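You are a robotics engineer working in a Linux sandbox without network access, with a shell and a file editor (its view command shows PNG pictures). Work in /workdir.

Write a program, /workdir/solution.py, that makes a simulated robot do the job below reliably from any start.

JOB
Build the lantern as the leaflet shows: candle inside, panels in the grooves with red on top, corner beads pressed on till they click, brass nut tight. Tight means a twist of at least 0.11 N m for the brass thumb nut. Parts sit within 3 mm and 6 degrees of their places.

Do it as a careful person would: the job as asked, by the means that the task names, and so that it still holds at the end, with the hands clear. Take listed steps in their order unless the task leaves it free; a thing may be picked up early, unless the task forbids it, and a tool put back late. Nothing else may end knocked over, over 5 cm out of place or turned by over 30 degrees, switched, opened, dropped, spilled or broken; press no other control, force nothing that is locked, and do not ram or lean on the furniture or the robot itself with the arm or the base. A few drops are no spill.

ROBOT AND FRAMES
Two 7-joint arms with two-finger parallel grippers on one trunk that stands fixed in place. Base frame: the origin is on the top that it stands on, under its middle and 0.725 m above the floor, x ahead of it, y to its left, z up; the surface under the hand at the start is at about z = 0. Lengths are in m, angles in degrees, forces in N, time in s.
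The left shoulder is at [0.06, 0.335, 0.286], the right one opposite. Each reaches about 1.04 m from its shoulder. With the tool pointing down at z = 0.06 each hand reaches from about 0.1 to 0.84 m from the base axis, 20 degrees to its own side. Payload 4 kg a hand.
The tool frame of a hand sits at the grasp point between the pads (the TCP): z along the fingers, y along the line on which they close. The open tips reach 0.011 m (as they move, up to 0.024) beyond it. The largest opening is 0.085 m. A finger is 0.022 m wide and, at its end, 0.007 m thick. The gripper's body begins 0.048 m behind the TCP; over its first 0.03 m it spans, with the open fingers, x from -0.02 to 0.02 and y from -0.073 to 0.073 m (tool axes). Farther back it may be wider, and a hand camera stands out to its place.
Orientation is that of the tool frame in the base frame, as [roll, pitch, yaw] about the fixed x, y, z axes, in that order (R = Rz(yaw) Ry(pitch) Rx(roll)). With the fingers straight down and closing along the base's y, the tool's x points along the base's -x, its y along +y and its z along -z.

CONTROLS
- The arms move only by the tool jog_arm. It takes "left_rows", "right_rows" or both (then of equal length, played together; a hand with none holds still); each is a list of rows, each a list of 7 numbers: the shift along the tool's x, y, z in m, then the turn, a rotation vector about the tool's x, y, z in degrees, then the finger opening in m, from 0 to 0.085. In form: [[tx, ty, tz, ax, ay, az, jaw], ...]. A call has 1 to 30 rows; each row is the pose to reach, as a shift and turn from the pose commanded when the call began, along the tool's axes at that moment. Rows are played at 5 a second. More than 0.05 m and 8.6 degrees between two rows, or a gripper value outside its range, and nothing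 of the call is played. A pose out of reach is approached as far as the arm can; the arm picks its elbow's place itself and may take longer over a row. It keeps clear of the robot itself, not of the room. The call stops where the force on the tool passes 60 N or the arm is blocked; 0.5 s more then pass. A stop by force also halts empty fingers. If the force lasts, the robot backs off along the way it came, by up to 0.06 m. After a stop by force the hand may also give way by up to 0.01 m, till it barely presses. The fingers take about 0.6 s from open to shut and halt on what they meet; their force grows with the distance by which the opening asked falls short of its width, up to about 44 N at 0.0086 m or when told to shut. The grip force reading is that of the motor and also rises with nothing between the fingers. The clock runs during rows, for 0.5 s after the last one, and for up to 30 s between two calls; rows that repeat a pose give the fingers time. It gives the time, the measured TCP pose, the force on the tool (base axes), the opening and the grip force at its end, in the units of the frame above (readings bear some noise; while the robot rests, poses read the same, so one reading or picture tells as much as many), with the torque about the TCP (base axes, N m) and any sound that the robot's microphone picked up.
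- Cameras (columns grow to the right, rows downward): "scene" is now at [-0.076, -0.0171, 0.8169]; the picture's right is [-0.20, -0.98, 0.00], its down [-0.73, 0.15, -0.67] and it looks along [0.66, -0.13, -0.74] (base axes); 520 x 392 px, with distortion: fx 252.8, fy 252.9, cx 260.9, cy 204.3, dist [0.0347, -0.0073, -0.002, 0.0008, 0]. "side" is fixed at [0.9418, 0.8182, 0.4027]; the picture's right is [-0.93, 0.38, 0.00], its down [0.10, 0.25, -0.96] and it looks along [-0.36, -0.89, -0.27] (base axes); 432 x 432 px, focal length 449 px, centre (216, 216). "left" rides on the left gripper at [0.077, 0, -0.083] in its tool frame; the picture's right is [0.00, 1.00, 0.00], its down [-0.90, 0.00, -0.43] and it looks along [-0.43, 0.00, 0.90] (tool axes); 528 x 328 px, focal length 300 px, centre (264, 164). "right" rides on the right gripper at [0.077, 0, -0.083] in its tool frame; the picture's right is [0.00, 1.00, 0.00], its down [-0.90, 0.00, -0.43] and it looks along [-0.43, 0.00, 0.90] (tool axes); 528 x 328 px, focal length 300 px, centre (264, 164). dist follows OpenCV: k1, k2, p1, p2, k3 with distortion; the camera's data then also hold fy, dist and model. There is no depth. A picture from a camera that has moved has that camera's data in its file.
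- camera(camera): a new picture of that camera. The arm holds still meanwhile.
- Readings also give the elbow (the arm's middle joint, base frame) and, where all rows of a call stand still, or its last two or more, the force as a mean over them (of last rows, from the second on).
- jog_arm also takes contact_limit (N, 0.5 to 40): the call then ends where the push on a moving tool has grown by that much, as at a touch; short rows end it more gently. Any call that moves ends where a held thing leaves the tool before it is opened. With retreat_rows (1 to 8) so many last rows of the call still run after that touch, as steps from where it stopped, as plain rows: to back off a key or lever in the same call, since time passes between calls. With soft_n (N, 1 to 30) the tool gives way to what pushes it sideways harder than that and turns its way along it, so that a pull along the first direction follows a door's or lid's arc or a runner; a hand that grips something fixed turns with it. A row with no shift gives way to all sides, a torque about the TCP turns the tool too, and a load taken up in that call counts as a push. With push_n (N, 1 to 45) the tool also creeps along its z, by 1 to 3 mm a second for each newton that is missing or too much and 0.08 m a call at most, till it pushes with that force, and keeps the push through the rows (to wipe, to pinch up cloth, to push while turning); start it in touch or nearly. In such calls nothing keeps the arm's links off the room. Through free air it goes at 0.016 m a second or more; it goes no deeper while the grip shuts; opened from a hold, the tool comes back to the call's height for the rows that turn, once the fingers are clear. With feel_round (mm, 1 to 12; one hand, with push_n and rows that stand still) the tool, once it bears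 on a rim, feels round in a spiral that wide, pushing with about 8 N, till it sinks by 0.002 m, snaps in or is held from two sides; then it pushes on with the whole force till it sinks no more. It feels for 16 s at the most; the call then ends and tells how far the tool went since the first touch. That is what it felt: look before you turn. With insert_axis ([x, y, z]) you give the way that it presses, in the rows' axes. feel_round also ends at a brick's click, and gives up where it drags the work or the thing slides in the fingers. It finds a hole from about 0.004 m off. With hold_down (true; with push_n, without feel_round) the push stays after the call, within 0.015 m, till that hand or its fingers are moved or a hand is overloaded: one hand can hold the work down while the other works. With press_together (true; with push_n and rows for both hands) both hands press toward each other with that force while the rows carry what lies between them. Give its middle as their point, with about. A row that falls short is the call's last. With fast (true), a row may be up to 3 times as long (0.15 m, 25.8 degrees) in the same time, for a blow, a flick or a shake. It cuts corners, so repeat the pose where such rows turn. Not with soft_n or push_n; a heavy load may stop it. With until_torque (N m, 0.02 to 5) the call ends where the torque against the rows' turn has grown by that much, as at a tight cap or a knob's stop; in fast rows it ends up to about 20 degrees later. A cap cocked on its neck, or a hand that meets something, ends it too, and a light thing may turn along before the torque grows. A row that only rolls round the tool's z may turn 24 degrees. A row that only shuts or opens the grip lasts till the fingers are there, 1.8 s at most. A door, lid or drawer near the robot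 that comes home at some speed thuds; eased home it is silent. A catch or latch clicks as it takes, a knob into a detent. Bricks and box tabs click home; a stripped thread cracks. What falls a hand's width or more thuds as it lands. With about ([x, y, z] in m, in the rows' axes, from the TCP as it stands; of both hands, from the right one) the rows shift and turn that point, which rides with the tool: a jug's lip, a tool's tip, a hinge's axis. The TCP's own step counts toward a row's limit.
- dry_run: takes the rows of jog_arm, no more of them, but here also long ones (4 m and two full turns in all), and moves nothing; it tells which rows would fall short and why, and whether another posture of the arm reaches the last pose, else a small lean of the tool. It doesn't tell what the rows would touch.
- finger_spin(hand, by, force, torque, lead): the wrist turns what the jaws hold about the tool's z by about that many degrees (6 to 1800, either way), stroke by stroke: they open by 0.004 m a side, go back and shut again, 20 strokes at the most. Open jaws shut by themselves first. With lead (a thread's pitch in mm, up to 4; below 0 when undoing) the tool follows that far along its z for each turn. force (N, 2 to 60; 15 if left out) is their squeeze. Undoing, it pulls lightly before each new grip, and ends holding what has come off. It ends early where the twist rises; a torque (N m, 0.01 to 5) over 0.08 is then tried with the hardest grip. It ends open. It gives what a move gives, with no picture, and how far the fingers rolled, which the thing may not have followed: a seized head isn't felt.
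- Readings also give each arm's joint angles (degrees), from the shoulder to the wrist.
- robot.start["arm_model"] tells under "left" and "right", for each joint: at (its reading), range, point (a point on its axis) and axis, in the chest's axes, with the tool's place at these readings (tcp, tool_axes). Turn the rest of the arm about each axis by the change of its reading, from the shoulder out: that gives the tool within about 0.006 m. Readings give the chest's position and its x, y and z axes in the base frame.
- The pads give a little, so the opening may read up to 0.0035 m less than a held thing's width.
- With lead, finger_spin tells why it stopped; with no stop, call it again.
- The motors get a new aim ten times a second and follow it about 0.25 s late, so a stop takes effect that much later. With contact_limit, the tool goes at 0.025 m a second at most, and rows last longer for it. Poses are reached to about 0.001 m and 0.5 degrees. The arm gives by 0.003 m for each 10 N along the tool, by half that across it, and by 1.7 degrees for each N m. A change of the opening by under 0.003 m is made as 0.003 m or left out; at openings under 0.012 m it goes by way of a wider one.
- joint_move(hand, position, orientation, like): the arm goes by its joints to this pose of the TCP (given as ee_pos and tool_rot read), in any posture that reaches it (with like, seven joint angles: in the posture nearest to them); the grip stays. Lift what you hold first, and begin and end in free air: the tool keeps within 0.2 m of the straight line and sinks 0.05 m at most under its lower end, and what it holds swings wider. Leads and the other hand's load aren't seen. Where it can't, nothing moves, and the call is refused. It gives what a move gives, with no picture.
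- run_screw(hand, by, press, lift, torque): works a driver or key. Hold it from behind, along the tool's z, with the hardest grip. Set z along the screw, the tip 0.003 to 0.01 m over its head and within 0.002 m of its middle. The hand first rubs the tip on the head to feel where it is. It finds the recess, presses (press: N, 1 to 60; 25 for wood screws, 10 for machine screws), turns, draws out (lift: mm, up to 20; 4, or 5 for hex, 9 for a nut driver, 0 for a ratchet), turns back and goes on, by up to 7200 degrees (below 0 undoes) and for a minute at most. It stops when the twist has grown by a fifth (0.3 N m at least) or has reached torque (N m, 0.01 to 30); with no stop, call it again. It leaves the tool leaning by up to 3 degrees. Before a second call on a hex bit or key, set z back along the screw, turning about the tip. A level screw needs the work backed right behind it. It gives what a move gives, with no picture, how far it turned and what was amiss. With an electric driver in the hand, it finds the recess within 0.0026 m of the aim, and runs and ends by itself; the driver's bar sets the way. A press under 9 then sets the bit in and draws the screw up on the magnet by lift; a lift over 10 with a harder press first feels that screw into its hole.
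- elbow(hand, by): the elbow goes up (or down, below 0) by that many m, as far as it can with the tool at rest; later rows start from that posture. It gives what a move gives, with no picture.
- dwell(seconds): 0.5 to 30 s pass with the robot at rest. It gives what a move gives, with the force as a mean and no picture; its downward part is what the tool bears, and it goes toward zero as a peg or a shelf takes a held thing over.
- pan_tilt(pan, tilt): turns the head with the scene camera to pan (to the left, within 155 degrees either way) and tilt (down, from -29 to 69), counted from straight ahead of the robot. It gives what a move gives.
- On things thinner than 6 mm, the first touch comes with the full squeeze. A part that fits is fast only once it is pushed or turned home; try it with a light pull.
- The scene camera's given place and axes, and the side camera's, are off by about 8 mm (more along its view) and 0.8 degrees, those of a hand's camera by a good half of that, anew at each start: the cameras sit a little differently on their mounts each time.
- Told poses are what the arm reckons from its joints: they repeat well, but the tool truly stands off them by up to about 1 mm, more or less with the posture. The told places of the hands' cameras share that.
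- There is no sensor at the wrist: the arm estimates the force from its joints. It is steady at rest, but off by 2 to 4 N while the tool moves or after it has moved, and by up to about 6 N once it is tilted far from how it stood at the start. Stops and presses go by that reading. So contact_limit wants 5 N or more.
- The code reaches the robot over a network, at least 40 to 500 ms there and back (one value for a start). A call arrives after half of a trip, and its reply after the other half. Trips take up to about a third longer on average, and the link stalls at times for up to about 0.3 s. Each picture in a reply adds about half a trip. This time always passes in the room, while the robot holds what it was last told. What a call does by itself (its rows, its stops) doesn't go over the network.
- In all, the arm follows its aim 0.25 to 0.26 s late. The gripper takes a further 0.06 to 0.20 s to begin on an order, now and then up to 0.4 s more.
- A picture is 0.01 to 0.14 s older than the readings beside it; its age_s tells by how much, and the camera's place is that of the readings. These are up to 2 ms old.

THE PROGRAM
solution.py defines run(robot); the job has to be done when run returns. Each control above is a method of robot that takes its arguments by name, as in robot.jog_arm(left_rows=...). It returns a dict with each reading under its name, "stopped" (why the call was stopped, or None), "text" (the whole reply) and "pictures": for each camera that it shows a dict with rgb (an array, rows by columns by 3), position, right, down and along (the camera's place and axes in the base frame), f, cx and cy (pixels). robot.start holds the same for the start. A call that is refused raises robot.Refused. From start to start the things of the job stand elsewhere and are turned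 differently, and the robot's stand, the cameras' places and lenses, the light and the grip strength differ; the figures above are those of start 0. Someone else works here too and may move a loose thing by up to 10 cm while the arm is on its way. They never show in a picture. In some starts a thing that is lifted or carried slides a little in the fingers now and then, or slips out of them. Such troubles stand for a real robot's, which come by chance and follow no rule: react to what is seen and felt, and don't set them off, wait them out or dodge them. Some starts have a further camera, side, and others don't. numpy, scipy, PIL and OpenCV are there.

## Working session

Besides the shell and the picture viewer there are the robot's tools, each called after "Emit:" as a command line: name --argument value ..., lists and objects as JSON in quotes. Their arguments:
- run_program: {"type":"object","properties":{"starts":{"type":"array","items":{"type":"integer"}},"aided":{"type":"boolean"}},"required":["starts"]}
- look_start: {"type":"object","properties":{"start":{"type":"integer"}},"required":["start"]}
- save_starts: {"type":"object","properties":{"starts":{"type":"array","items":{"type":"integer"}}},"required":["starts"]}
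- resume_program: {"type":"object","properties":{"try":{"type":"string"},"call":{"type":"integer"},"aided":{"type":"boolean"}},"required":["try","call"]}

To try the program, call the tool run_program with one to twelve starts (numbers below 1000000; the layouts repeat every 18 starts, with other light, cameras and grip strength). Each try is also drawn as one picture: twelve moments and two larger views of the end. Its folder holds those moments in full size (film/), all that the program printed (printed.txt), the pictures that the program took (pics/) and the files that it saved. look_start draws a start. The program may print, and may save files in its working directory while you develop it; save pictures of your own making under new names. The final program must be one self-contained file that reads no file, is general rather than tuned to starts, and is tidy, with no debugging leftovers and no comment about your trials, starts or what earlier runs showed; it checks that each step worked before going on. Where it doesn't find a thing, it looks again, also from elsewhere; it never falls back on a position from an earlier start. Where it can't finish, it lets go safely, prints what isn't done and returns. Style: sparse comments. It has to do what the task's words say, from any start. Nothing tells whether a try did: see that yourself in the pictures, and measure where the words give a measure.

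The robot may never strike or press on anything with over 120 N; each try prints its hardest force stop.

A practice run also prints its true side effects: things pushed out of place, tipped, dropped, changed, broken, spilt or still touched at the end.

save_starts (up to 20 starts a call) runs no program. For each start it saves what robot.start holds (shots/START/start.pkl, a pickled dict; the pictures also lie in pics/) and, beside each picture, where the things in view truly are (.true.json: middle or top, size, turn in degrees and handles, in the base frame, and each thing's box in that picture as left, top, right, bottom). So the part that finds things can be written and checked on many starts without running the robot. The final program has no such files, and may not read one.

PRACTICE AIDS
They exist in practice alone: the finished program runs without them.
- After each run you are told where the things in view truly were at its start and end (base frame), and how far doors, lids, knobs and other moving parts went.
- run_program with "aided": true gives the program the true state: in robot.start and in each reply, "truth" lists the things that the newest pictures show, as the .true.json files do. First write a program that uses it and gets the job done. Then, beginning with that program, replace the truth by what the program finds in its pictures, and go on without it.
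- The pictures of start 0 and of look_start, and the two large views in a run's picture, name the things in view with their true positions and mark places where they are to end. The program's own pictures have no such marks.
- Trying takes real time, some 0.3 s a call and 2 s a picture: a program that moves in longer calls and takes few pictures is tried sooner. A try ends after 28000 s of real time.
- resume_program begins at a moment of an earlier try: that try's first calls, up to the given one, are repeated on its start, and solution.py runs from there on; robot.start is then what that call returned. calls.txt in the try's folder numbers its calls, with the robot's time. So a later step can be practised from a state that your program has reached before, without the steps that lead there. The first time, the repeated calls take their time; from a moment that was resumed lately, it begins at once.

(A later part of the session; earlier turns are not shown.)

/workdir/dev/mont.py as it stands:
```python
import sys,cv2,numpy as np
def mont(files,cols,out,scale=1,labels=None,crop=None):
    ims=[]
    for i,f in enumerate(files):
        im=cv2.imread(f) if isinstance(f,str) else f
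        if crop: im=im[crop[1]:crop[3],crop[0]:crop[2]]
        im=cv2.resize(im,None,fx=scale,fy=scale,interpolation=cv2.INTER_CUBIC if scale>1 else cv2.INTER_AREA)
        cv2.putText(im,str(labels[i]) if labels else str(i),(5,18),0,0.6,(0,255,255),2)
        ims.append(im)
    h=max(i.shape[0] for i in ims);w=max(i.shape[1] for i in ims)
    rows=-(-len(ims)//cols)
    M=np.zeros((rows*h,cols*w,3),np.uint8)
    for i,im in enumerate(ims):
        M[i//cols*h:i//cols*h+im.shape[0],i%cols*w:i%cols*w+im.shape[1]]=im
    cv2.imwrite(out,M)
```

View /workdir/v/scene_a.png

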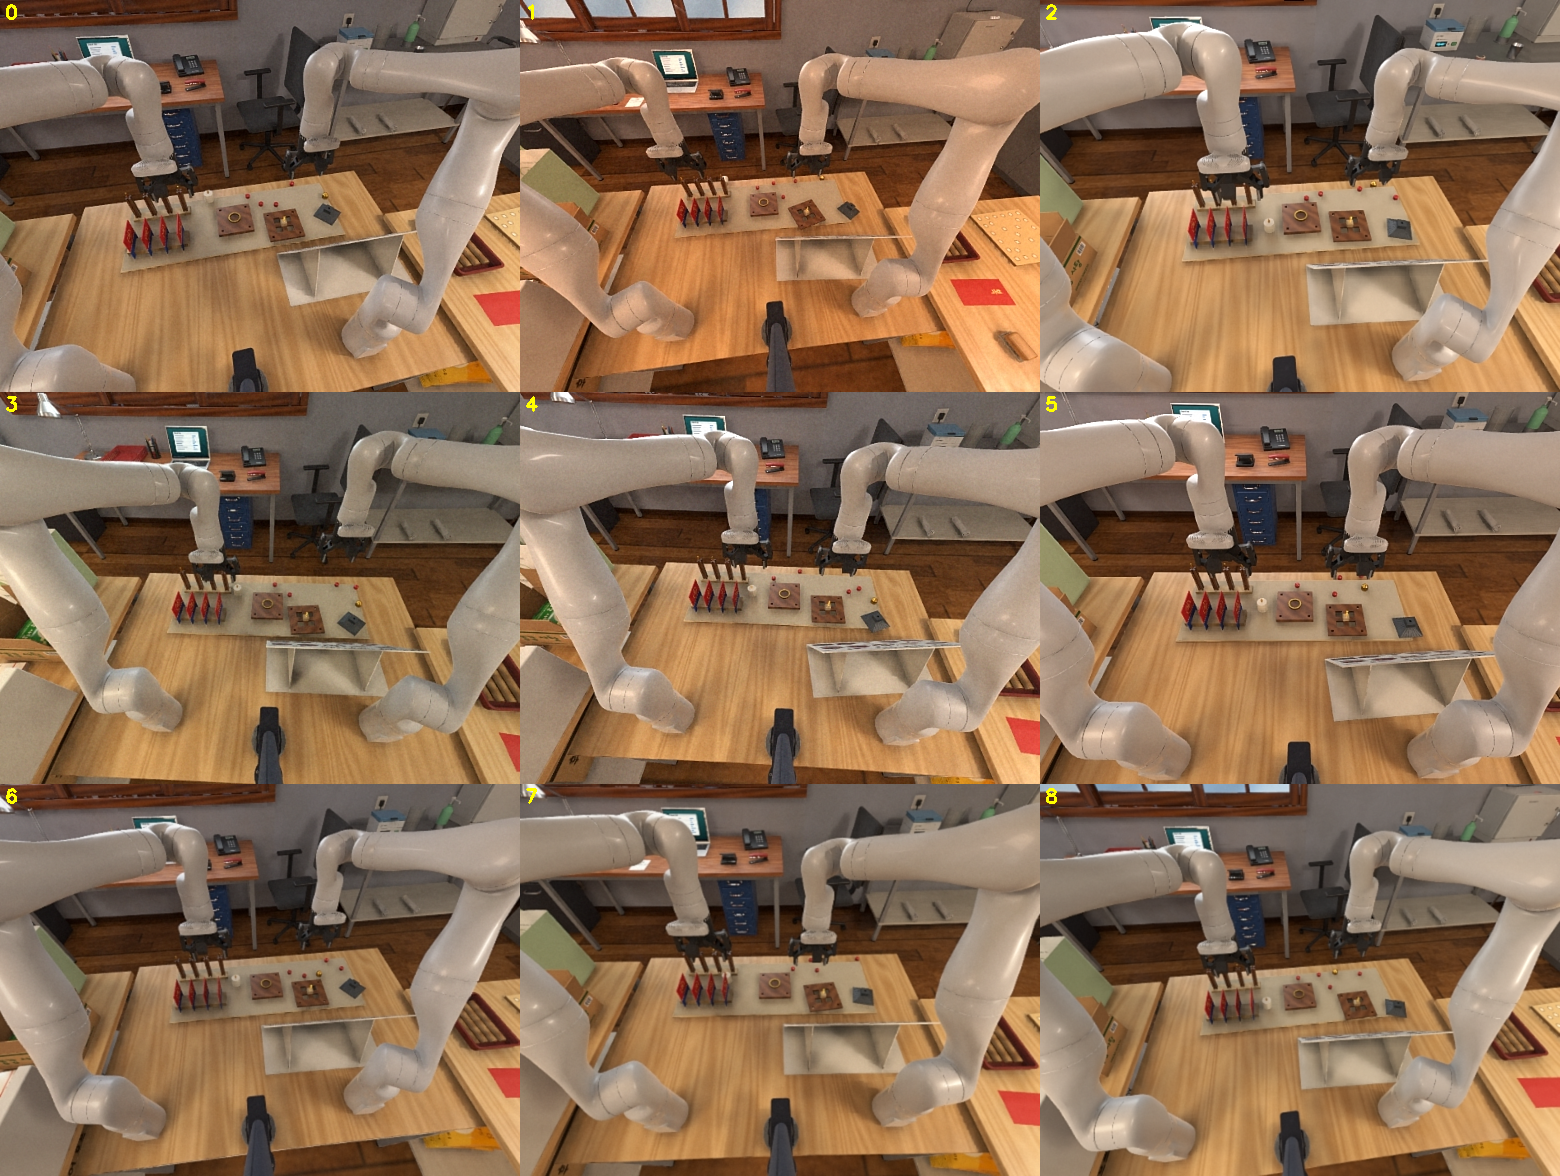

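View /workdir/v/scene_b.png

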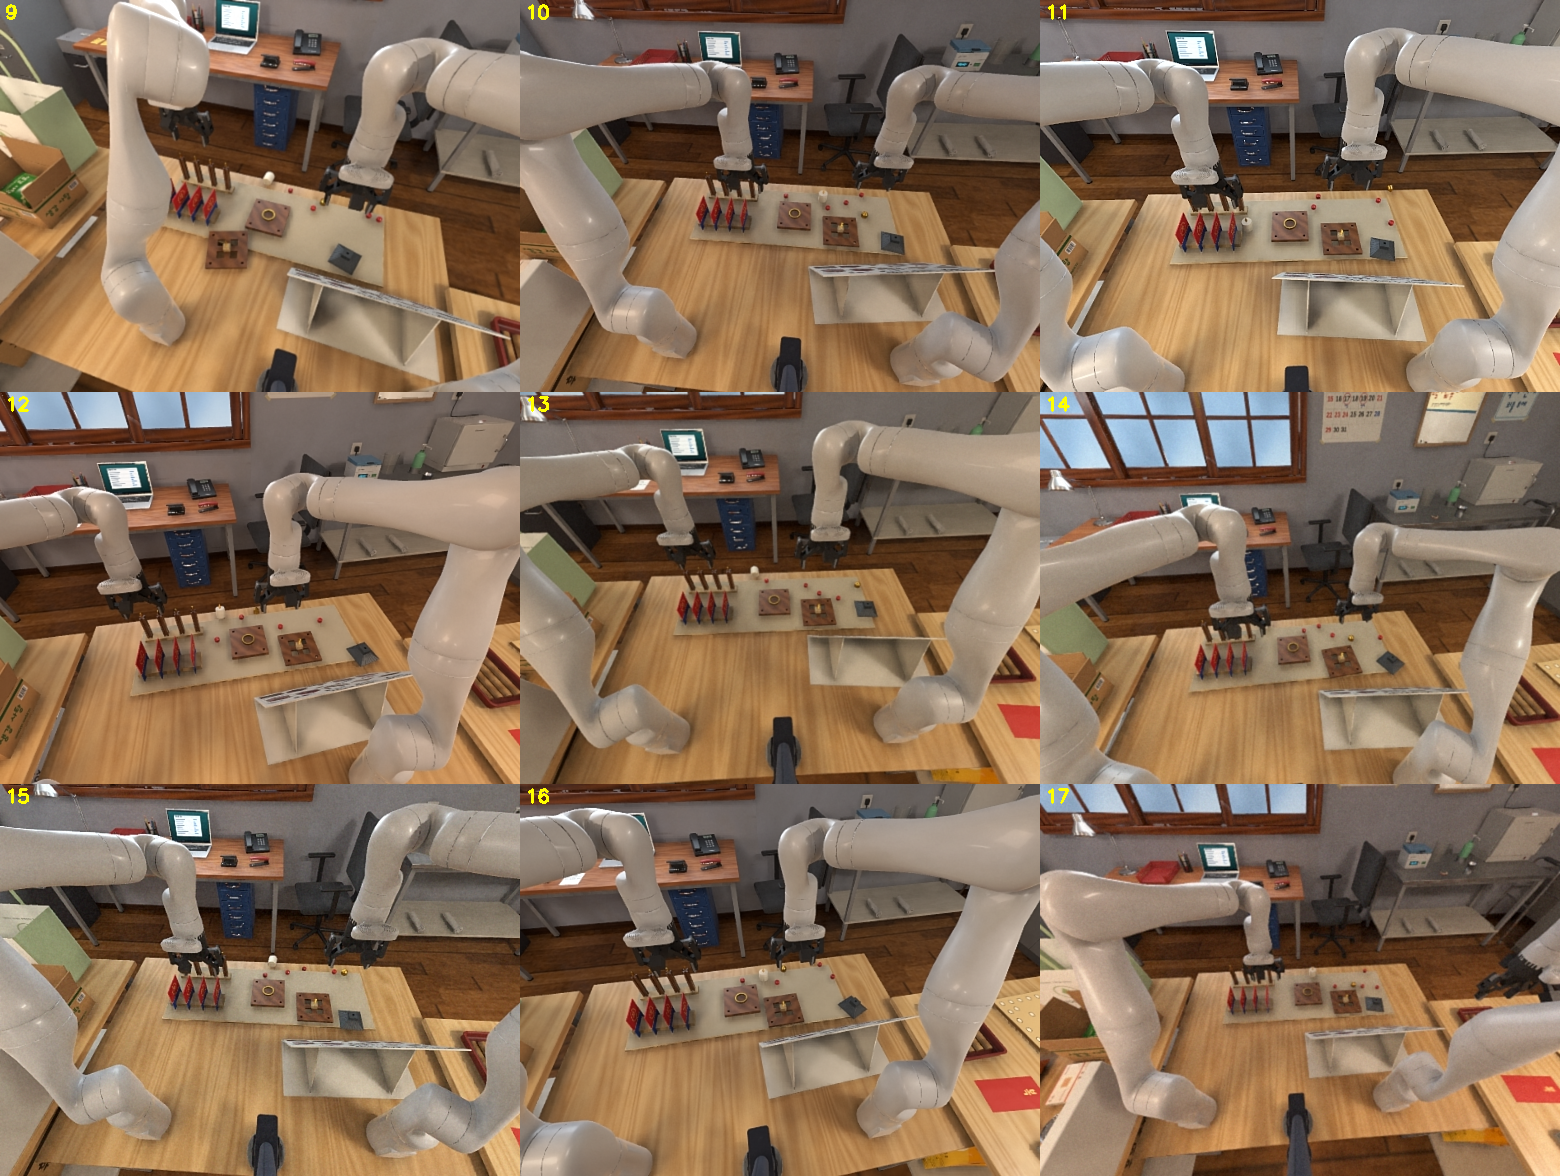

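View /workdir/v/side.png

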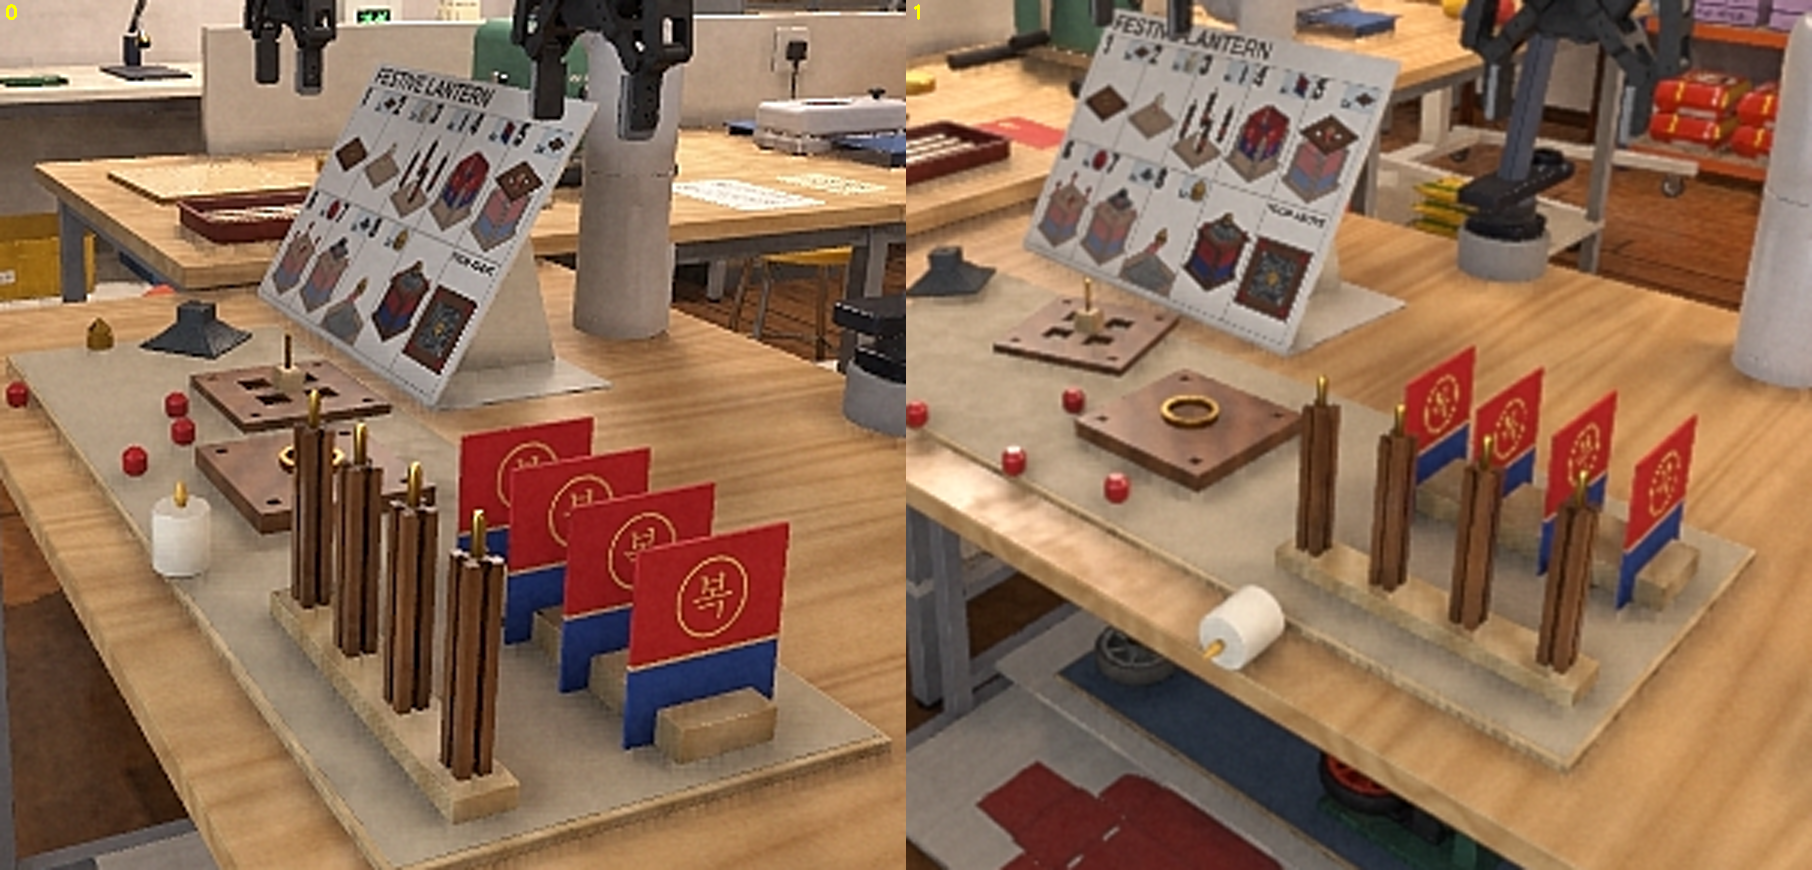

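```bash
cd /workdir; cat > dev/base0.py <<'E'
import numpy as np, cv2, pickle, time
from scipy.spatial.transform import Rotation as Rot
def rpy(r): return Rot.from_euler('xyz', r, degrees=True).as_matrix()
def down(yaw=0.0, lean=0.0):
    return Rot.from_euler('z', yaw, degrees=True).as_matrix() @ np.diag([-1., 1, -1]) @ Rot.from_euler('y', lean, degrees=True).as_matrix()
class Arm:
    def __init__(s, robot, side):
        s.r, s.side = robot, side
        s.take(robot.start); s.p, s.R = s.mp.copy(), s.mR.copy(); s.jaw = 0.085
    def take(s, o):
        s.o = o; s.mp = np.array(o[s.side+'_ee_pos']); s.mR = rpy(o[s.side+'_tool_rot'])
    def rows(s, p, R, jaw, step=0.045, ang=8.0):
        d = s.R.T @ (np.asarray(p) - s.p); w = Rot.from_matrix(s.R.T @ R).as_rotvec(degrees=True)
        n = max(1, int(np.ceil(max(np.linalg.norm(d)/step, np.linalg.norm(w)/ang))))
        return [[*(d*k/n), *(w*k/n), jaw] for k in range(1, n+1)]
    def go(s, p=None, R=None, jaw=None, step=0.045, hold=0, **kw):
        p = s.p if p is None else np.array(p, float); R = s.R if R is None else R
        jaw = s.jaw if jaw is None else jaw
        rows = s.rows(p, R, jaw, step)
        rows += [rows[-1]]*hold
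        rows = [[float(v) for v in r] for r in rows]
        t=time.time()
        o = s.r.jog_arm(**{s.side+'_rows': rows}, **kw)
        s.take(o); s.jaw = jaw
        if o['stopped']: s.p, s.R = s.mp.copy(), s.mR.copy()
        else: s.p, s.R = p, R
        print(s.side, 'go', np.round(p,4), 't', o['t'], 'at', o[s.side+'_ee_pos'], o[s.side+'_tool_rot'], 'F', o[s.side+'_contact_force'], o[s.side+'_opening'], o[s.side+'_joint angles'], o['stopped'], list(o.get('pictures',{})), round(time.time()-t,1))
        return o
E
cat dev/base0.py > solution.py; cat >> solution.py <<'E'
def run(robot):
    L, R = Arm(robot,'left'), Arm(robot,'right')
    print(robot.start.get('truth'))
    print([m for m in dir(robot) if not m.startswith('_')])
    log=[]
    def shot(a):
        t=time.time()
        o=robot.camera(camera=a.side); log.append(o); print('cam',time.time()-t, list(o['pictures']))
    o=R.go([0.47,-0.22,0.16]); print(o['text']); print({k:v for k,v in o.items() if k not in('pictures','text','truth')}); shot(R)
    R.go([0.52,-0.41,0.10]); shot(R)
    R.go([0.60,-0.42,0.06]); shot(R)
    R.go([0.60,-0.19,0.06]); shot(R)
    R.go([0.55,-0.07,0.10]); shot(R)
    R.go([0.50,-0.25,0.25])
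    for y in (90,-90):
        print(robot.dry_run(right_rows=[[0,0,0,0,0,y,0.085],[0,0,0,0,0,1.99*y,0.085]])['text'])
    R.go(R=down(90)); R.go(R=down(179))
    R.go([0.48,-0.25,0.22],down(179,-35)); shot(R)
    R.go([0.44,-0.18,0.19],down(179,-35)); shot(R)
    R.go([0.44,-0.32,0.19],down(179,-35)); shot(R)
    L.go([0.63,0.185,0.20]); shot(L)
    L.go([0.50,0.19,0.18]); shot(L)
    pickle.dump(log,open('log.pkl','wb'))
E
```

```text
(no output)
```

Emit:
run_program --starts '[0]' --aided true

```text
start 0: the program ran to its end; ended at 27 s after 25 calls; force stops 0; side effects: lantern leaflet is still touched; picture: runs/003_start0/film.png
truly, at the start (base frame, m): battery candle middle [0.683, 0.057, 0.04], turned -102.0 degrees; grooved post middle [0.635, 0.155, 0.083], turned 90.0 degrees; grooved post middle [0.635, 0.215, 0.083], turned 90.0 degrees; grooved post middle [0.635, 0.275, 0.083], turned 90.0 degrees; grooved post middle [0.635, 0.335, 0.083], turned 90.0 degrees; red and blue panel middle [0.495, 0.164, 0.063], turned 180.0 degrees; red and blue panel middle [0.495, 0.22, 0.063], turned 180.0 degrees; red and blue panel middle [0.495, 0.276, 0.063], turned 180.0 degrees; red and blue panel middle [0.495, 0.332, 0.063], turned 180.0 degrees; top frame middle [0.49, -0.22, 0.04], turned 90.0 degrees; lantern roof middle [0.509, -0.409, 0.029], turned -48.0 degrees; red corner bead middle [0.61, -0.153, 0.019], turned 95.0 degrees; red corner bead middle [0.595, -0.215, 0.019], turned 176.0 degrees; red corner bead middle [0.71, -0.317, 0.01], turned 100.0 degrees; red corner bead middle [0.665, -0.106, 0.019], turned 15.0 degrees; brass thumb nut middle [0.602, -0.434, 0.024], turned 44.0 degrees
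truly, at the end (base frame, m): battery candle middle [0.683, 0.057, 0.04], turned -102.0 degrees; grooved post middle [0.635, 0.155, 0.083], turned 90.0 degrees; grooved post middle [0.635, 0.215, 0.083], turned 90.0 degrees; grooved post middle [0.635, 0.275, 0.083], turned 90.0 degrees; grooved post middle [0.635, 0.335, 0.083], turned 90.0 degrees; red and blue panel middle [0.495, 0.164, 0.063], turned 180.0 degrees; red and blue panel middle [0.495, 0.22, 0.063], turned 180.0 degrees; red and blue panel middle [0.495, 0.276, 0.063], turned 180.0 degrees; red and blue panel middle [0.495, 0.332, 0.063], turned 180.0 degrees; top frame middle [0.49, -0.22, 0.04], turned 90.0 degrees; lantern roof middle [0.509, -0.409, 0.029], turned -48.0 degrees; red corner bead middle [0.61, -0.153, 0.019], turned 95.0 degrees; red corner bead middle [0.595, -0.215, 0.019], turned 176.0 degrees; red corner bead middle [0.71, -0.317, 0.01], turned 100.0 degrees; red corner bead middle [0.665, -0.106, 0.019], turned 15.0 degrees; brass thumb nut middle [0.602, -0.434, 0.024], turned 44.0 degrees
go [ 0.6  -0.19  0.06] t 7.8 at [0.5998, -0.1897, 0.0605] [-179.8, 0.0, 179.9] F [1.1, -0.7, -1.1] 0.0853 [-13.6, 64.1, -60.8, 79.3, 57.0, 69.7, 127.1] None [] 1.3
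cam 0.4676206111907959 ['right']
right go [ 0.55 -0.07  0.1 ] t 10.1 at [0.5504, -0.0702, 0.1] [180.0, 0.0, 179.9] F [0.2, -0.4, -1.5] 0.0853 [-0.7, 60.3, -61.9, 78.3, 53.5, 72.5, 115.8] None [] 1.0
cam 0.3824574947357178 ['right']
right go [ 0.5  -0.25  0.25] t 12.0 at [0.4999, -0.2502, 0.2507] [179.8, 0.2, 180.0] F [1.1, 0.5, -2.1] 0.0853 [-31.7, 42.7, -77.0, 88.8, 41.9, 81.8, 132.0] None [] 0.8
every row is in reach
right hand would fall short: row 1, 2 (row 1: joint 6, 7 at its end (1 is at the shoulder); short by 0.001 m and 22.0 degrees; another posture of the arm reaches the last pose)
right go [ 0.5  -0.25  0.25] t 14.9 at [0.4997, -0.2504, 0.249] [180.0, 0.1, -112.4] F [0.5, -1.2, -0.6] 0.0853 [-25.1, 73.9, -118.4, 89.1, 72.3, 117.4, 175.2] None [] 1.2
right go [ 0.5  -0.25  0.25] t 15.7 at [0.4988, -0.25, 0.249] [180.0, 0.0, -111.9] F [0.7, -1.1, -1.1] 0.0853 [-25.1, 73.8, -118.4, 89.2, 72.2, 117.4, 175.5] None [] 0.4
right go [ 0.48 -0.25  0.22] t 18.1 at [0.5019, -0.2346, 0.2498] [-177.6, 22.9, -110.7] F [-0.6, -2.2, -1.7] 0.0853 [-35.4, 83.1, -130.3, 102.8, 76.3, 104.2, 174.8] stopped in row 5 (right hand): the arm was blocked (upper arm on something outside); the commanded pose is now the measured one [] 1.2
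cam 0.7380807399749756 ['right']
right go [ 0.44 -0.18  0.19] t 20.0 at [0.4989, -0.2348, 0.2724] [-175.7, 22.8, -108.3] F [-1.8, -1.7, -1.2] 0.0853 [-32.3, 83.1, -135.8, 101.7, 77.4, 110.1, 174.7] stopped in row 1 (right hand): the arm was blocked (upper arm on something outside); the commanded pose is now the measured one [] 1.2
cam 0.468536376953125 ['right']
right go [ 0.44 -0.32  0.19] t 22.0 at [0.4962, -0.2391, 0.2924] [-174.4, 22.5, -106.2] F [-1.1, -1.0, -1.0] 0.0853 [-29.7, 83.0, -140.9, 100.1, 78.1, 115.8, 175.3] stopped in row 2 (right hand): the arm was blocked (upper arm on something outside); the commanded pose is now the measured one [] 1.5
cam 0.5446469783782959 ['right']
left go [0.63  0.185 0.2  ] t 24.5 at [0.6293, 0.1847, 0.2002] [-179.9, 0.1, 180.0] F [1.5, 0.2, -0.3] 0.0853 [-0.6, 46.7, -33.1, 62.4, 24.0, 77.1, 150.9] None [] 1.8
cam 0.7358620166778564 ['left']
left go [0.5  0.19 0.18] t 26.6 at [0.5003, 0.1895, 0.1803] [-179.9, 0.1, 180.0] F [-0.4, -1.0, -1.4] 0.0853 [-5.9, 32.9, -36.4, 93.6, 21.6, 60.7, 143.2] None [] 1.4
cam 0.431804895401001 ['left']
```

```bash
cd /workdir; ls runs/003_start0 runs/003_start0/*/; cat runs/003_start0/printed.txt | cut -c1-1500 | head -40; cat runs/003_start0/calls.txt | cut -c1-200
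```

```text
runs/003_start0:
calls.txt
film
film.png
log.pkl
pics
printed.txt
solution.py

runs/003_start0/film/:
00_0s.png
01_0s.png
02_6s.png
03_6s.png
04_12s.png
05_12s.png
06_18s.png
07_18s.png
08_24s.png
09_24s.png
10_27s.png
11_27s.png

runs/003_start0/pics/:
000_left.json
000_left.png
000_right.json
000_right.png
000_scene.json
000_scene.png
000_side.json
000_side.png
002_right.json
002_right.png
004_right.json
004_right.png
007_right.json
007_right.png
009_right.json
009_right.png
011_right.json
011_right.png
020_right.json
020_right.png
022_right.json
022_right.png
024_right.json
024_right.png
027_left.json
027_left.png
029_left.json
029_left.png
[{'name': 'battery candle', 'centre': [0.683, 0.057, 0.04], 'size': [0.038, 0.038, 0.061], 'yaw': -102.0, 'tilt': 0, 'foot_top_z': [0.009, 0.07]}, {'name': 'grooved post', 'centre': [0.635, 0.155, 0.083], 'size': [0.018, 0.018, 0.144], 'yaw': 90.0, 'tilt': 0, 'foot_top_z': [0.011, 0.155]}, {'name': 'grooved post', 'centre': [0.635, 0.215, 0.083], 'size': [0.018, 0.018, 0.144], 'yaw': 90.0, 'tilt': 0, 'foot_top_z': [0.011, 0.155]}, {'name': 'grooved post', 'centre': [0.635, 0.275, 0.083], 'size': [0.018, 0.018, 0.144], 'yaw': 90.0, 'tilt': 0, 'foot_top_z': [0.011, 0.155]}, {'name': 'grooved post', 'centre': [0.635, 0.335, 0.083], 'size': [0.018, 0.018, 0.144], 'yaw': 90.0, 'tilt': 0, 'foot_top_z': [0.011, 0.155]}, {'name': 'red and blue panel', 'centre': [0.495, 0.164, 0.063], 'size': [0.093, 0.003, 0.108], 'yaw': 180.0, 'tilt': 1, 'foot_top_z': [0.009, 0.117]}, {'name': 'red and blue panel', 'centre': [0.495, 0.22, 0.063], 'size': [0.093, 0.003, 0.108], 'yaw': 180.0, 'tilt': 1, 'foot_top_z': [0.009, 0.117]}, {'name': 'red and blue panel', 'centre': [0.495, 0.276, 0.063], 'size': [0.093, 0.003, 0.108], 'yaw': 180.0, 'tilt':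 1, 'foot_top_z': [0.009, 0.117]}, {'name': 'red and blue panel', 'centre': [0.495, 0.332, 0.063], 'size': [0.093, 0.003, 0.108], 'yaw': 180.0, 'tilt': 1, 'foot_top_z': [0.009, 0.117]}, {'name': 'top frame', 'centre': [0.49, -0.22, 0.04], 'size': [0.136, 0.136, 0.061], 'yaw': 90.0, 'tilt': 0, 'foot_top_z': [0.009, 0.07]}, {'name': 'lantern roof', 'centre': [
['Refused', 'start']
right go [ 0.47 -0.22  0.16] t 1.4 at [0.4695, -0.2195, 0.1599] [-179.9, -0.1, 179.9] F [1.3, -0.1, -0.5] 0.0853 [-26.4, 45.4, -70.2, 102.0, 46.5, 67.7, 121.6] None [] 0.7
t: 1.4
left_ee_pos: [0.442, 0.1273, 0.3019]
left_tool_rot: [-179.9, 0.1, 180.0]
left_contact_force: [0.1, 0.0, 0.0]
left_wrist_torque: [0.0, 0.01, 0.0]
left_opening: 0.0853
left_grasp_force: 0.0
left_joint angles: [0.7, 22.1, -39.5, 85.4, 14.2, 77.5, 138.8]
left_elbow: [0.2152, 0.335, 0.6768]
right_ee_pos: [0.4695, -0.2195, 0.1599]
right_tool_rot: [-179.9, -0.1, 179.9]
right_contact_force: [1.3, -0.1, -0.5]
right_wrist_torque: [0.05, 0.16, 0.06]
right_opening: 0.0853
right_grasp_force: 0.0
right_joint angles: [-26.4, 45.4, -70.2, 102.0, 46.5, 67.7, 121.6]
right_elbow: [0.32, -0.4699, 0.5851]
right joints allow a turn about the tool's z of: [360.0, -70.0]
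chest position: [0.0, 0.0002, 0.2858]
chest axes: [[1.0, 0.0, 0.0], [0.0, 1.0, 0.0], [0.0, 0.0, 1.0]]
head pan, tilt: [-11.5, 48.0]
{'stopped': None, 't': 1.4, 'left_ee_pos': [0.442, 0.1273, 0.3019], 'left_tool_rot': [-179.9, 0.1, 180.0], 'left_contact_force': [0.1, 0.0, 0.0], 'left_wrist_torque': [0.0, 0.01, 0.0], 'left_opening': 0.0853, 'left_grasp_force': 0.0, 'left_joint angles': [0.7, 22.1, -39.5, 85.4, 14.2, 77.5, 138.8], 'left_elbow': [0.2152, 0.335, 0.6768], 'right_ee_pos': [0.4695, -0.2195, 0.1599], 'right_tool_rot': [-179.9, -0.1, 179.9], 'right_contact_force': [1.3, -0.1, -0.5], 'right_wrist_torque': [0.05, 0.16, 0.06], 'right_opening': 0.0853, 'right_grasp_force': 0.0, 'right_joint angles': [-26.4, 45.4, -70.2, 102.0, 46.5, 67.7, 121.6], 'right_elbow': [0.32, -0.4699, 0.5851], "right joints allow a turn about the tool's z of": [360.0, -70.0], 'chest position': [0.0, 0.0002, 0.2858], 'chest axes': [[1.0, 0.0, 0.0], [0.0, 1.0, 0.0], [0.0, 0.0, 1.0]], 'head pan, tilt': [-11.5, 48.0]}
cam 0.44707560539245605 ['right']
right go [ 0.52 -0.41  0.1 ] t 3.9 at [0.5196, -0.4096, 0.0995] [180.0, 0.0, 179.9] F [-0.2, -1.0, -1.1] 0.0853 [-46.5, 55.1, -66.3, 97.9, 55.2, 66.1, 143.7] None [] 1.0
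cam 0.44460010528564453 ['right']
right go [ 0.6  -0.42  0.06] t 5.8 at [0.6, -0.4199, 0.0607] [180.0, 0.0, 179.9] F [-0.1, -0.6, -0.9] 0.0853 [-39.0, 64.0, -62.4, 81.9, 58.2, 69.4, 149.5] None [] 1.6
cam 0.610435962677002 ['right']
right go [ 0.6  -0.19  0.06] t 7.8 at [0.5998, -0.1897, 0.0605] [-179.8, 0.0, 179.9] F [1.1, -0.7, -1.1] 0.0853 [-13.6, 64.1, -60.8, 79.3, 57.0, 69.7, 127.1] None [] 1.3
cam 0.4676206111907959 ['right']
right go [ 0.55 -0.07  0.1 ] t 10.1 at [0.5504, -0.0702, 0.1] [180.0, 0.0, 179.9] F [0.2, -0.4, -1.5] 0.0853 [-0.7, 60.3, -61.9, 78.3, 53.5, 72.5, 115.8] None [] 1.0
cam 0.3824574947357178 ['right']
right go [ 0.5  -0.25  0.25] t 12.0 at [0.4999, -0.2502, 0.2507] [179.8, 0.2, 180.0] F [1.1, 0.5, -2.1] 0.0853 [-31.7, 42.7, -77.0, 88.8, 41.9, 81.8, 132.0] None [] 0.8
every row is in reach
right hand would fall short: row 1, 2 (row 1: joint 6, 7 at its end (1 is at the shoulder); short by 0.001 m and 22.0 degrees; another posture of the arm reaches the last pose)
right go [ 0.5  -0.25  0.25] t 14.9 at [0.4997, -0.2504, 0.249] [180.0, 0.1, -112.4] F [0.5, -1.2, -0.6] 0.0853 [-25.1, 73.9, -118.4, 89.1, 72.3, 117.4, 175.2] None [] 1.2
right go [ 0.5  -0.25  0.25] t 15.7 at [0.4988, -0.25, 0.249] [180.0, 0.0, -111.9] F [0.7, -1.1, -1.1] 0.0853 [-25.1, 73.8, -118.4, 89.2, 72.2, 117.4, 175.5] None [] 0.4
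right go [ 0.48 -0.25  0.22] t 18.1 at [0.5019, -0.2346, 0.2498] [-177.6, 22.9, -110.7] F [-0.6, -2.2, -1.7] 0.0853 [-35.4, 83.1, -130.3, 102.8, 76.3, 104.2, 174.8] stopped in row 5 (right hand): the arm was blocked (upper arm on something outside); the commanded pose is now the measured one [] 1.2
1 1.4 s jog_arm
2 1.5 s camera
3 3.9 s jog_arm
4 4.0 s camera
5 5.8 s jog_arm
6 5.9 s camera
7 7.8 s jog_arm
8 7.9 s camera
9 10.1 s jog_arm
10 10.2 s camera
11 12.0 s jog_arm
12 12.1 s dry_run
13 12.2 s dry_run
14 14.9 s jog_arm
15 15.7 s jog_arm
16 18.1 s jog_arm
17 18.2 s camera
18 20.0 s jog_arm
19 20.1 s camera
20 22.0 s jog_arm
21 22.1 s camera
22 24.5 s jog_arm
23 24.6 s camera
24 26.6 s jog_arm
25 26.7 s camera
```

View /workdir/runs/003_start0/film.png

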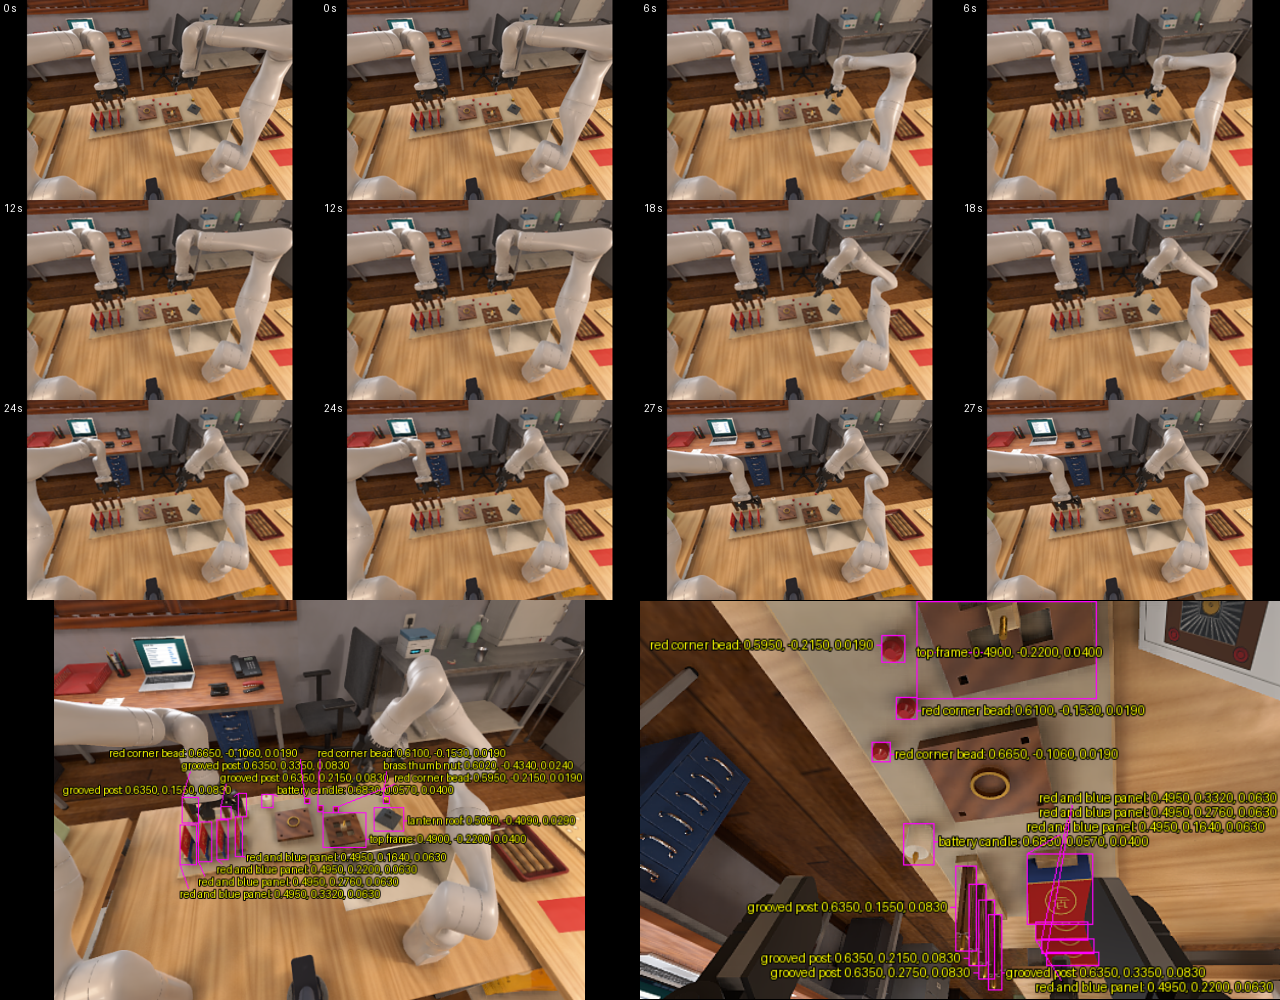

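```bash
cd /workdir; python3 -c "
import sys; sys.path.insert(0,'dev')
from mont import *
d='runs/003_start0/pics/'
mont([d+x+'.png' for x in ['002_right','004_right','007_right','009_right','011_right','027_left']],2,'v/a.png',scale=1.8)
"
sed -i 's/R.go(R=down(90)); R.go(R=down(179))/R.go(R=down(-90)); R.go(R=down(-179))/; s/down(179,-35)/down(-179,-35)/g' solution.py; sed -i '/dry_run/d; /for y in (90/d; /start.get(.truth/d' solution.py; tail -22 solution.py
```

```text
        print(s.side, 'go', np.round(p,4), 't', o['t'], 'at', o[s.side+'_ee_pos'], o[s.side+'_tool_rot'], 'F', o[s.side+'_contact_force'], o[s.side+'_opening'], o[s.side+'_joint angles'], o['stopped'], list(o.get('pictures',{})), round(time.time()-t,1))
        return o
def run(robot):
    L, R = Arm(robot,'left'), Arm(robot,'right')
    print([m for m in dir(robot) if not m.startswith('_')])
    log=[]
    def shot(a):
        t=time.time()
        o=robot.camera(camera=a.side); log.append(o); print('cam',time.time()-t, list(o['pictures']))
    o=R.go([0.47,-0.22,0.16]); print(o['text']); print({k:v for k,v in o.items() if k not in('pictures','text','truth')}); shot(R)
    R.go([0.52,-0.41,0.10]); shot(R)
    R.go([0.60,-0.42,0.06]); shot(R)
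    R.go([0.60,-0.19,0.06]); shot(R)
    R.go([0.55,-0.07,0.10]); shot(R)
    R.go([0.50,-0.25,0.25])
    R.go(R=down(-90)); R.go(R=down(-179))
    R.go([0.48,-0.25,0.22],down(-179,-35)); shot(R)
    R.go([0.44,-0.18,0.19],down(-179,-35)); shot(R)
    R.go([0.44,-0.32,0.19],down(-179,-35)); shot(R)
    L.go([0.63,0.185,0.20]); shot(L)
    L.go([0.50,0.19,0.18]); shot(L)
    pickle.dump(log,open('log.pkl','wb'))
```

View /workdir/v/a.png

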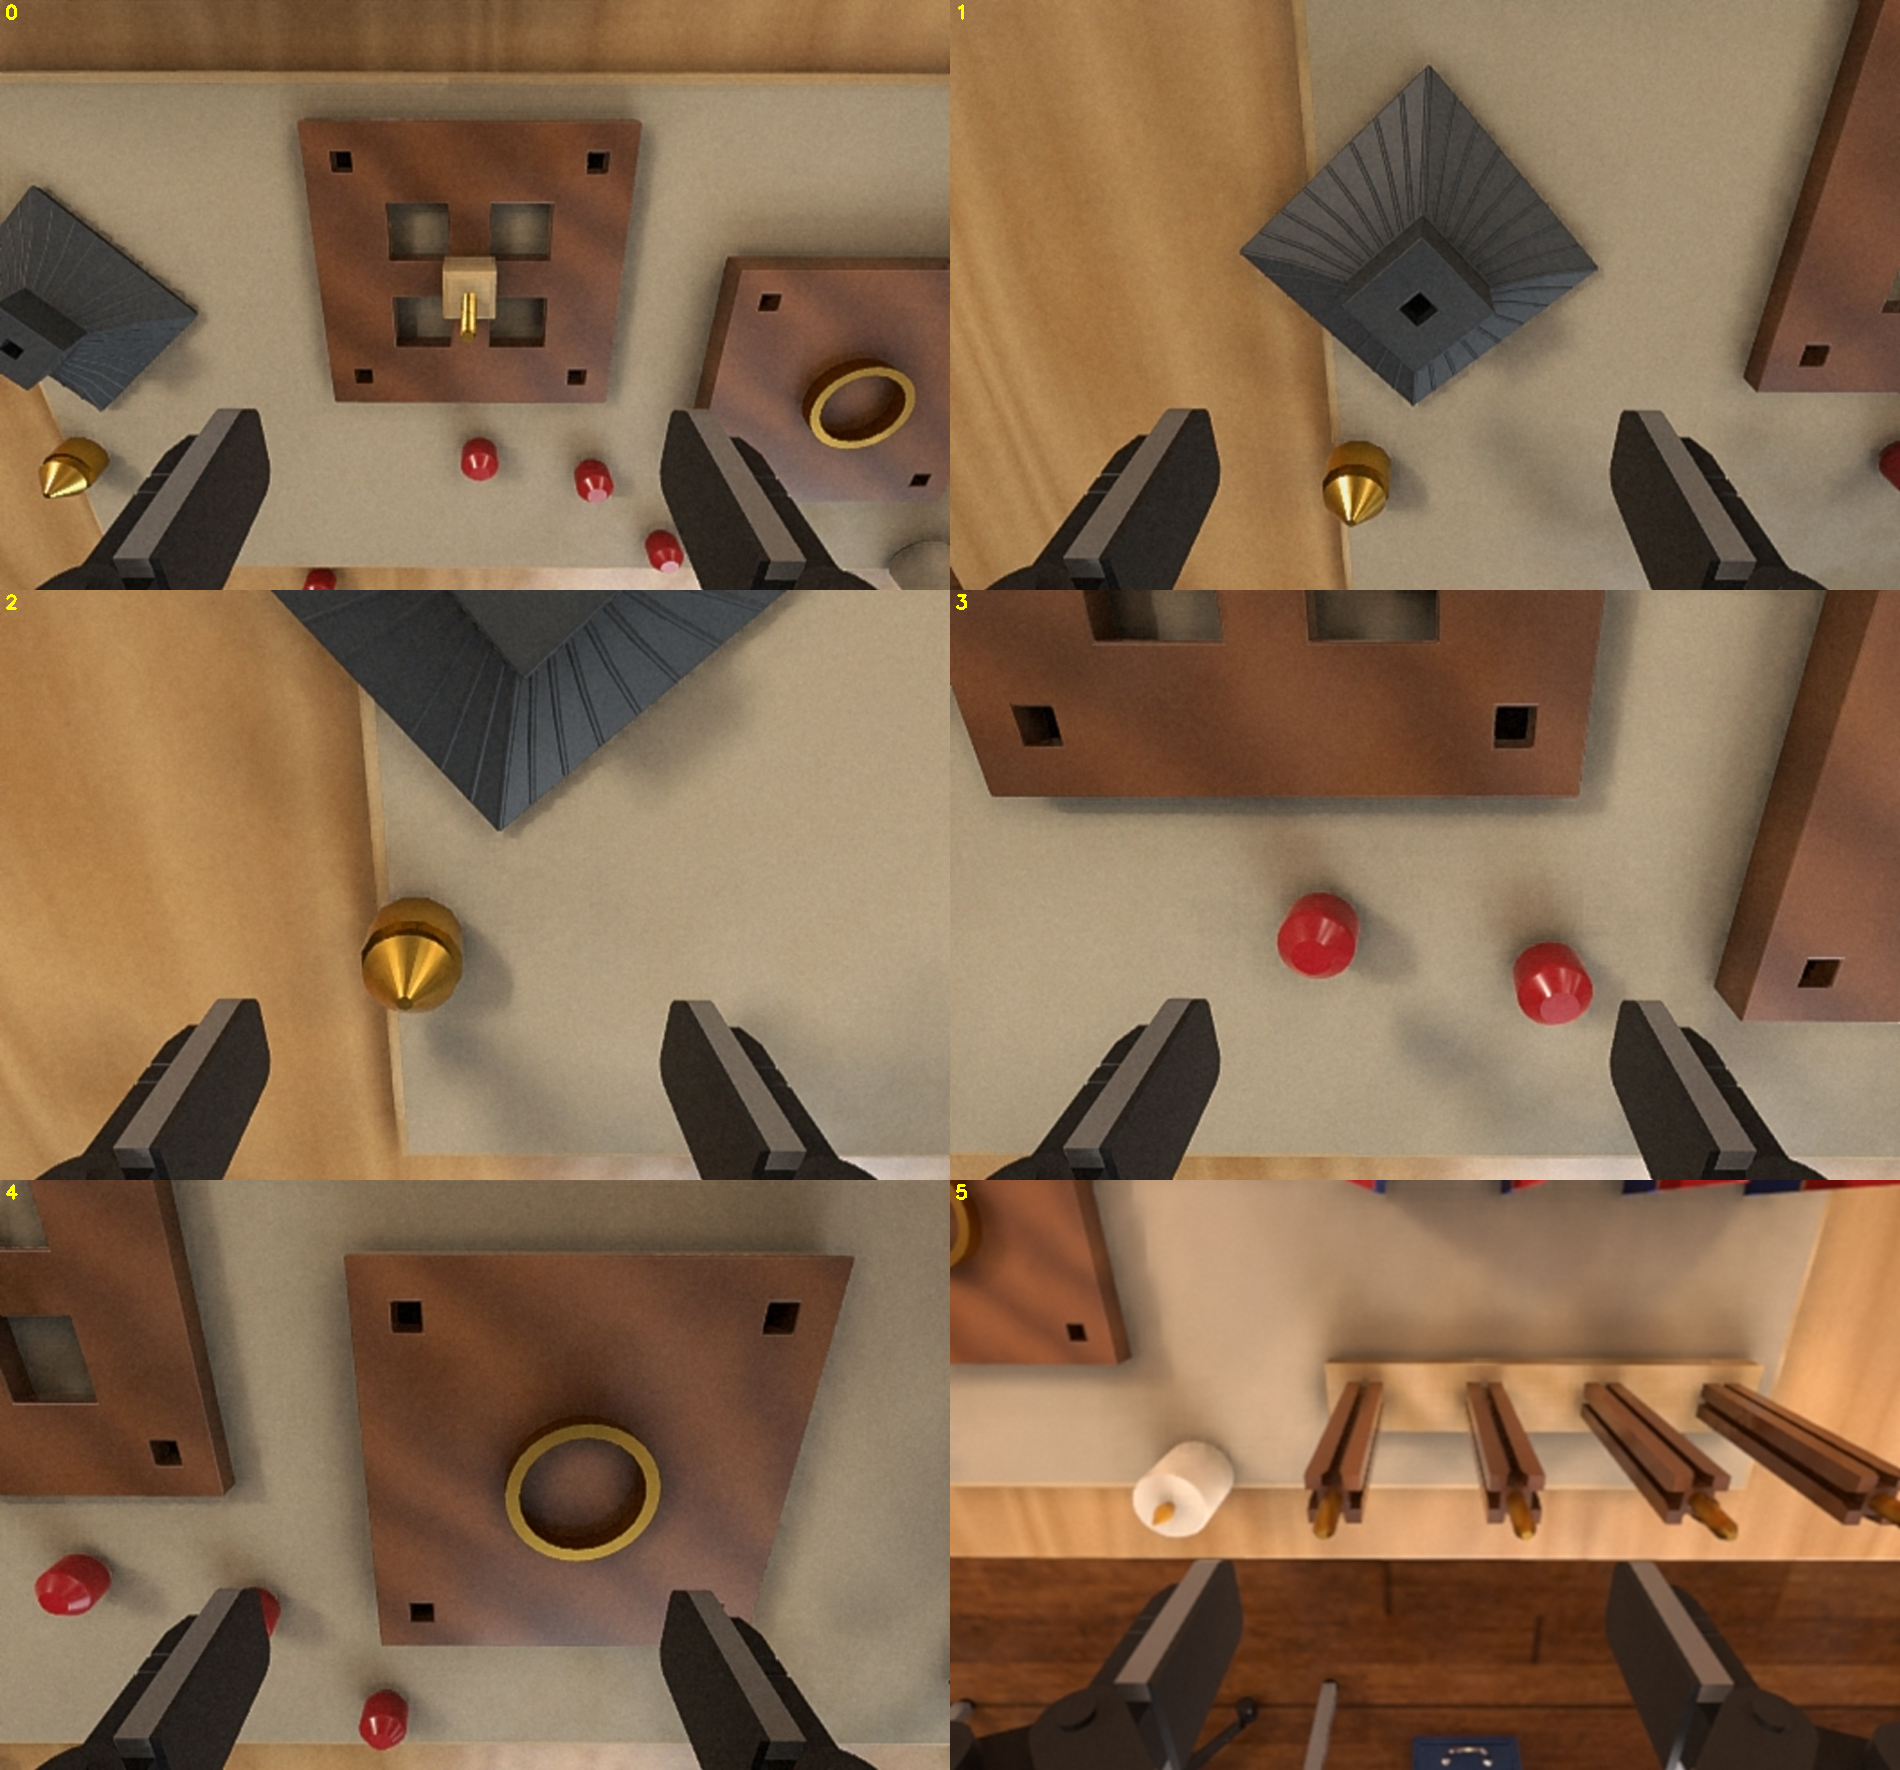

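```bash
cd /workdir; cat dev/base0.py > solution.py; cat >> solution.py <<'E'
def run(robot):
    L, R = Arm(robot,'left'), Arm(robot,'right')
    log=[]
    def shot(a):
        o=robot.camera(camera=a.side); log.append(o)
    R.go([0.50,-0.25,0.28])
    R.go(R=down(-90)); R.go(R=down(-179))
    R.go([0.50,-0.27,0.24],down(-179,-30)); shot(R)
    R.go([0.44,-0.19,0.19],down(-179,-30)); shot(R)
    R.go([0.44,-0.27,0.19],down(-179,-30)); shot(R)
    R.go([0.44,-0.36,0.19],down(-179,-30)); shot(R)
    R.go([0.45,-0.36,0.12],down(-179,-30)); shot(R)
    R.go([0.45,-0.27,0.13],down(-179,-30)); shot(R)
    R.go([0.45,-0.19,0.13],down(-179,-30)); shot(R)
    R.go([0.50,-0.25,0.28],down(-179))
    pickle.dump(log,open('log.pkl','wb'))
E
```

```text
(no output)
```

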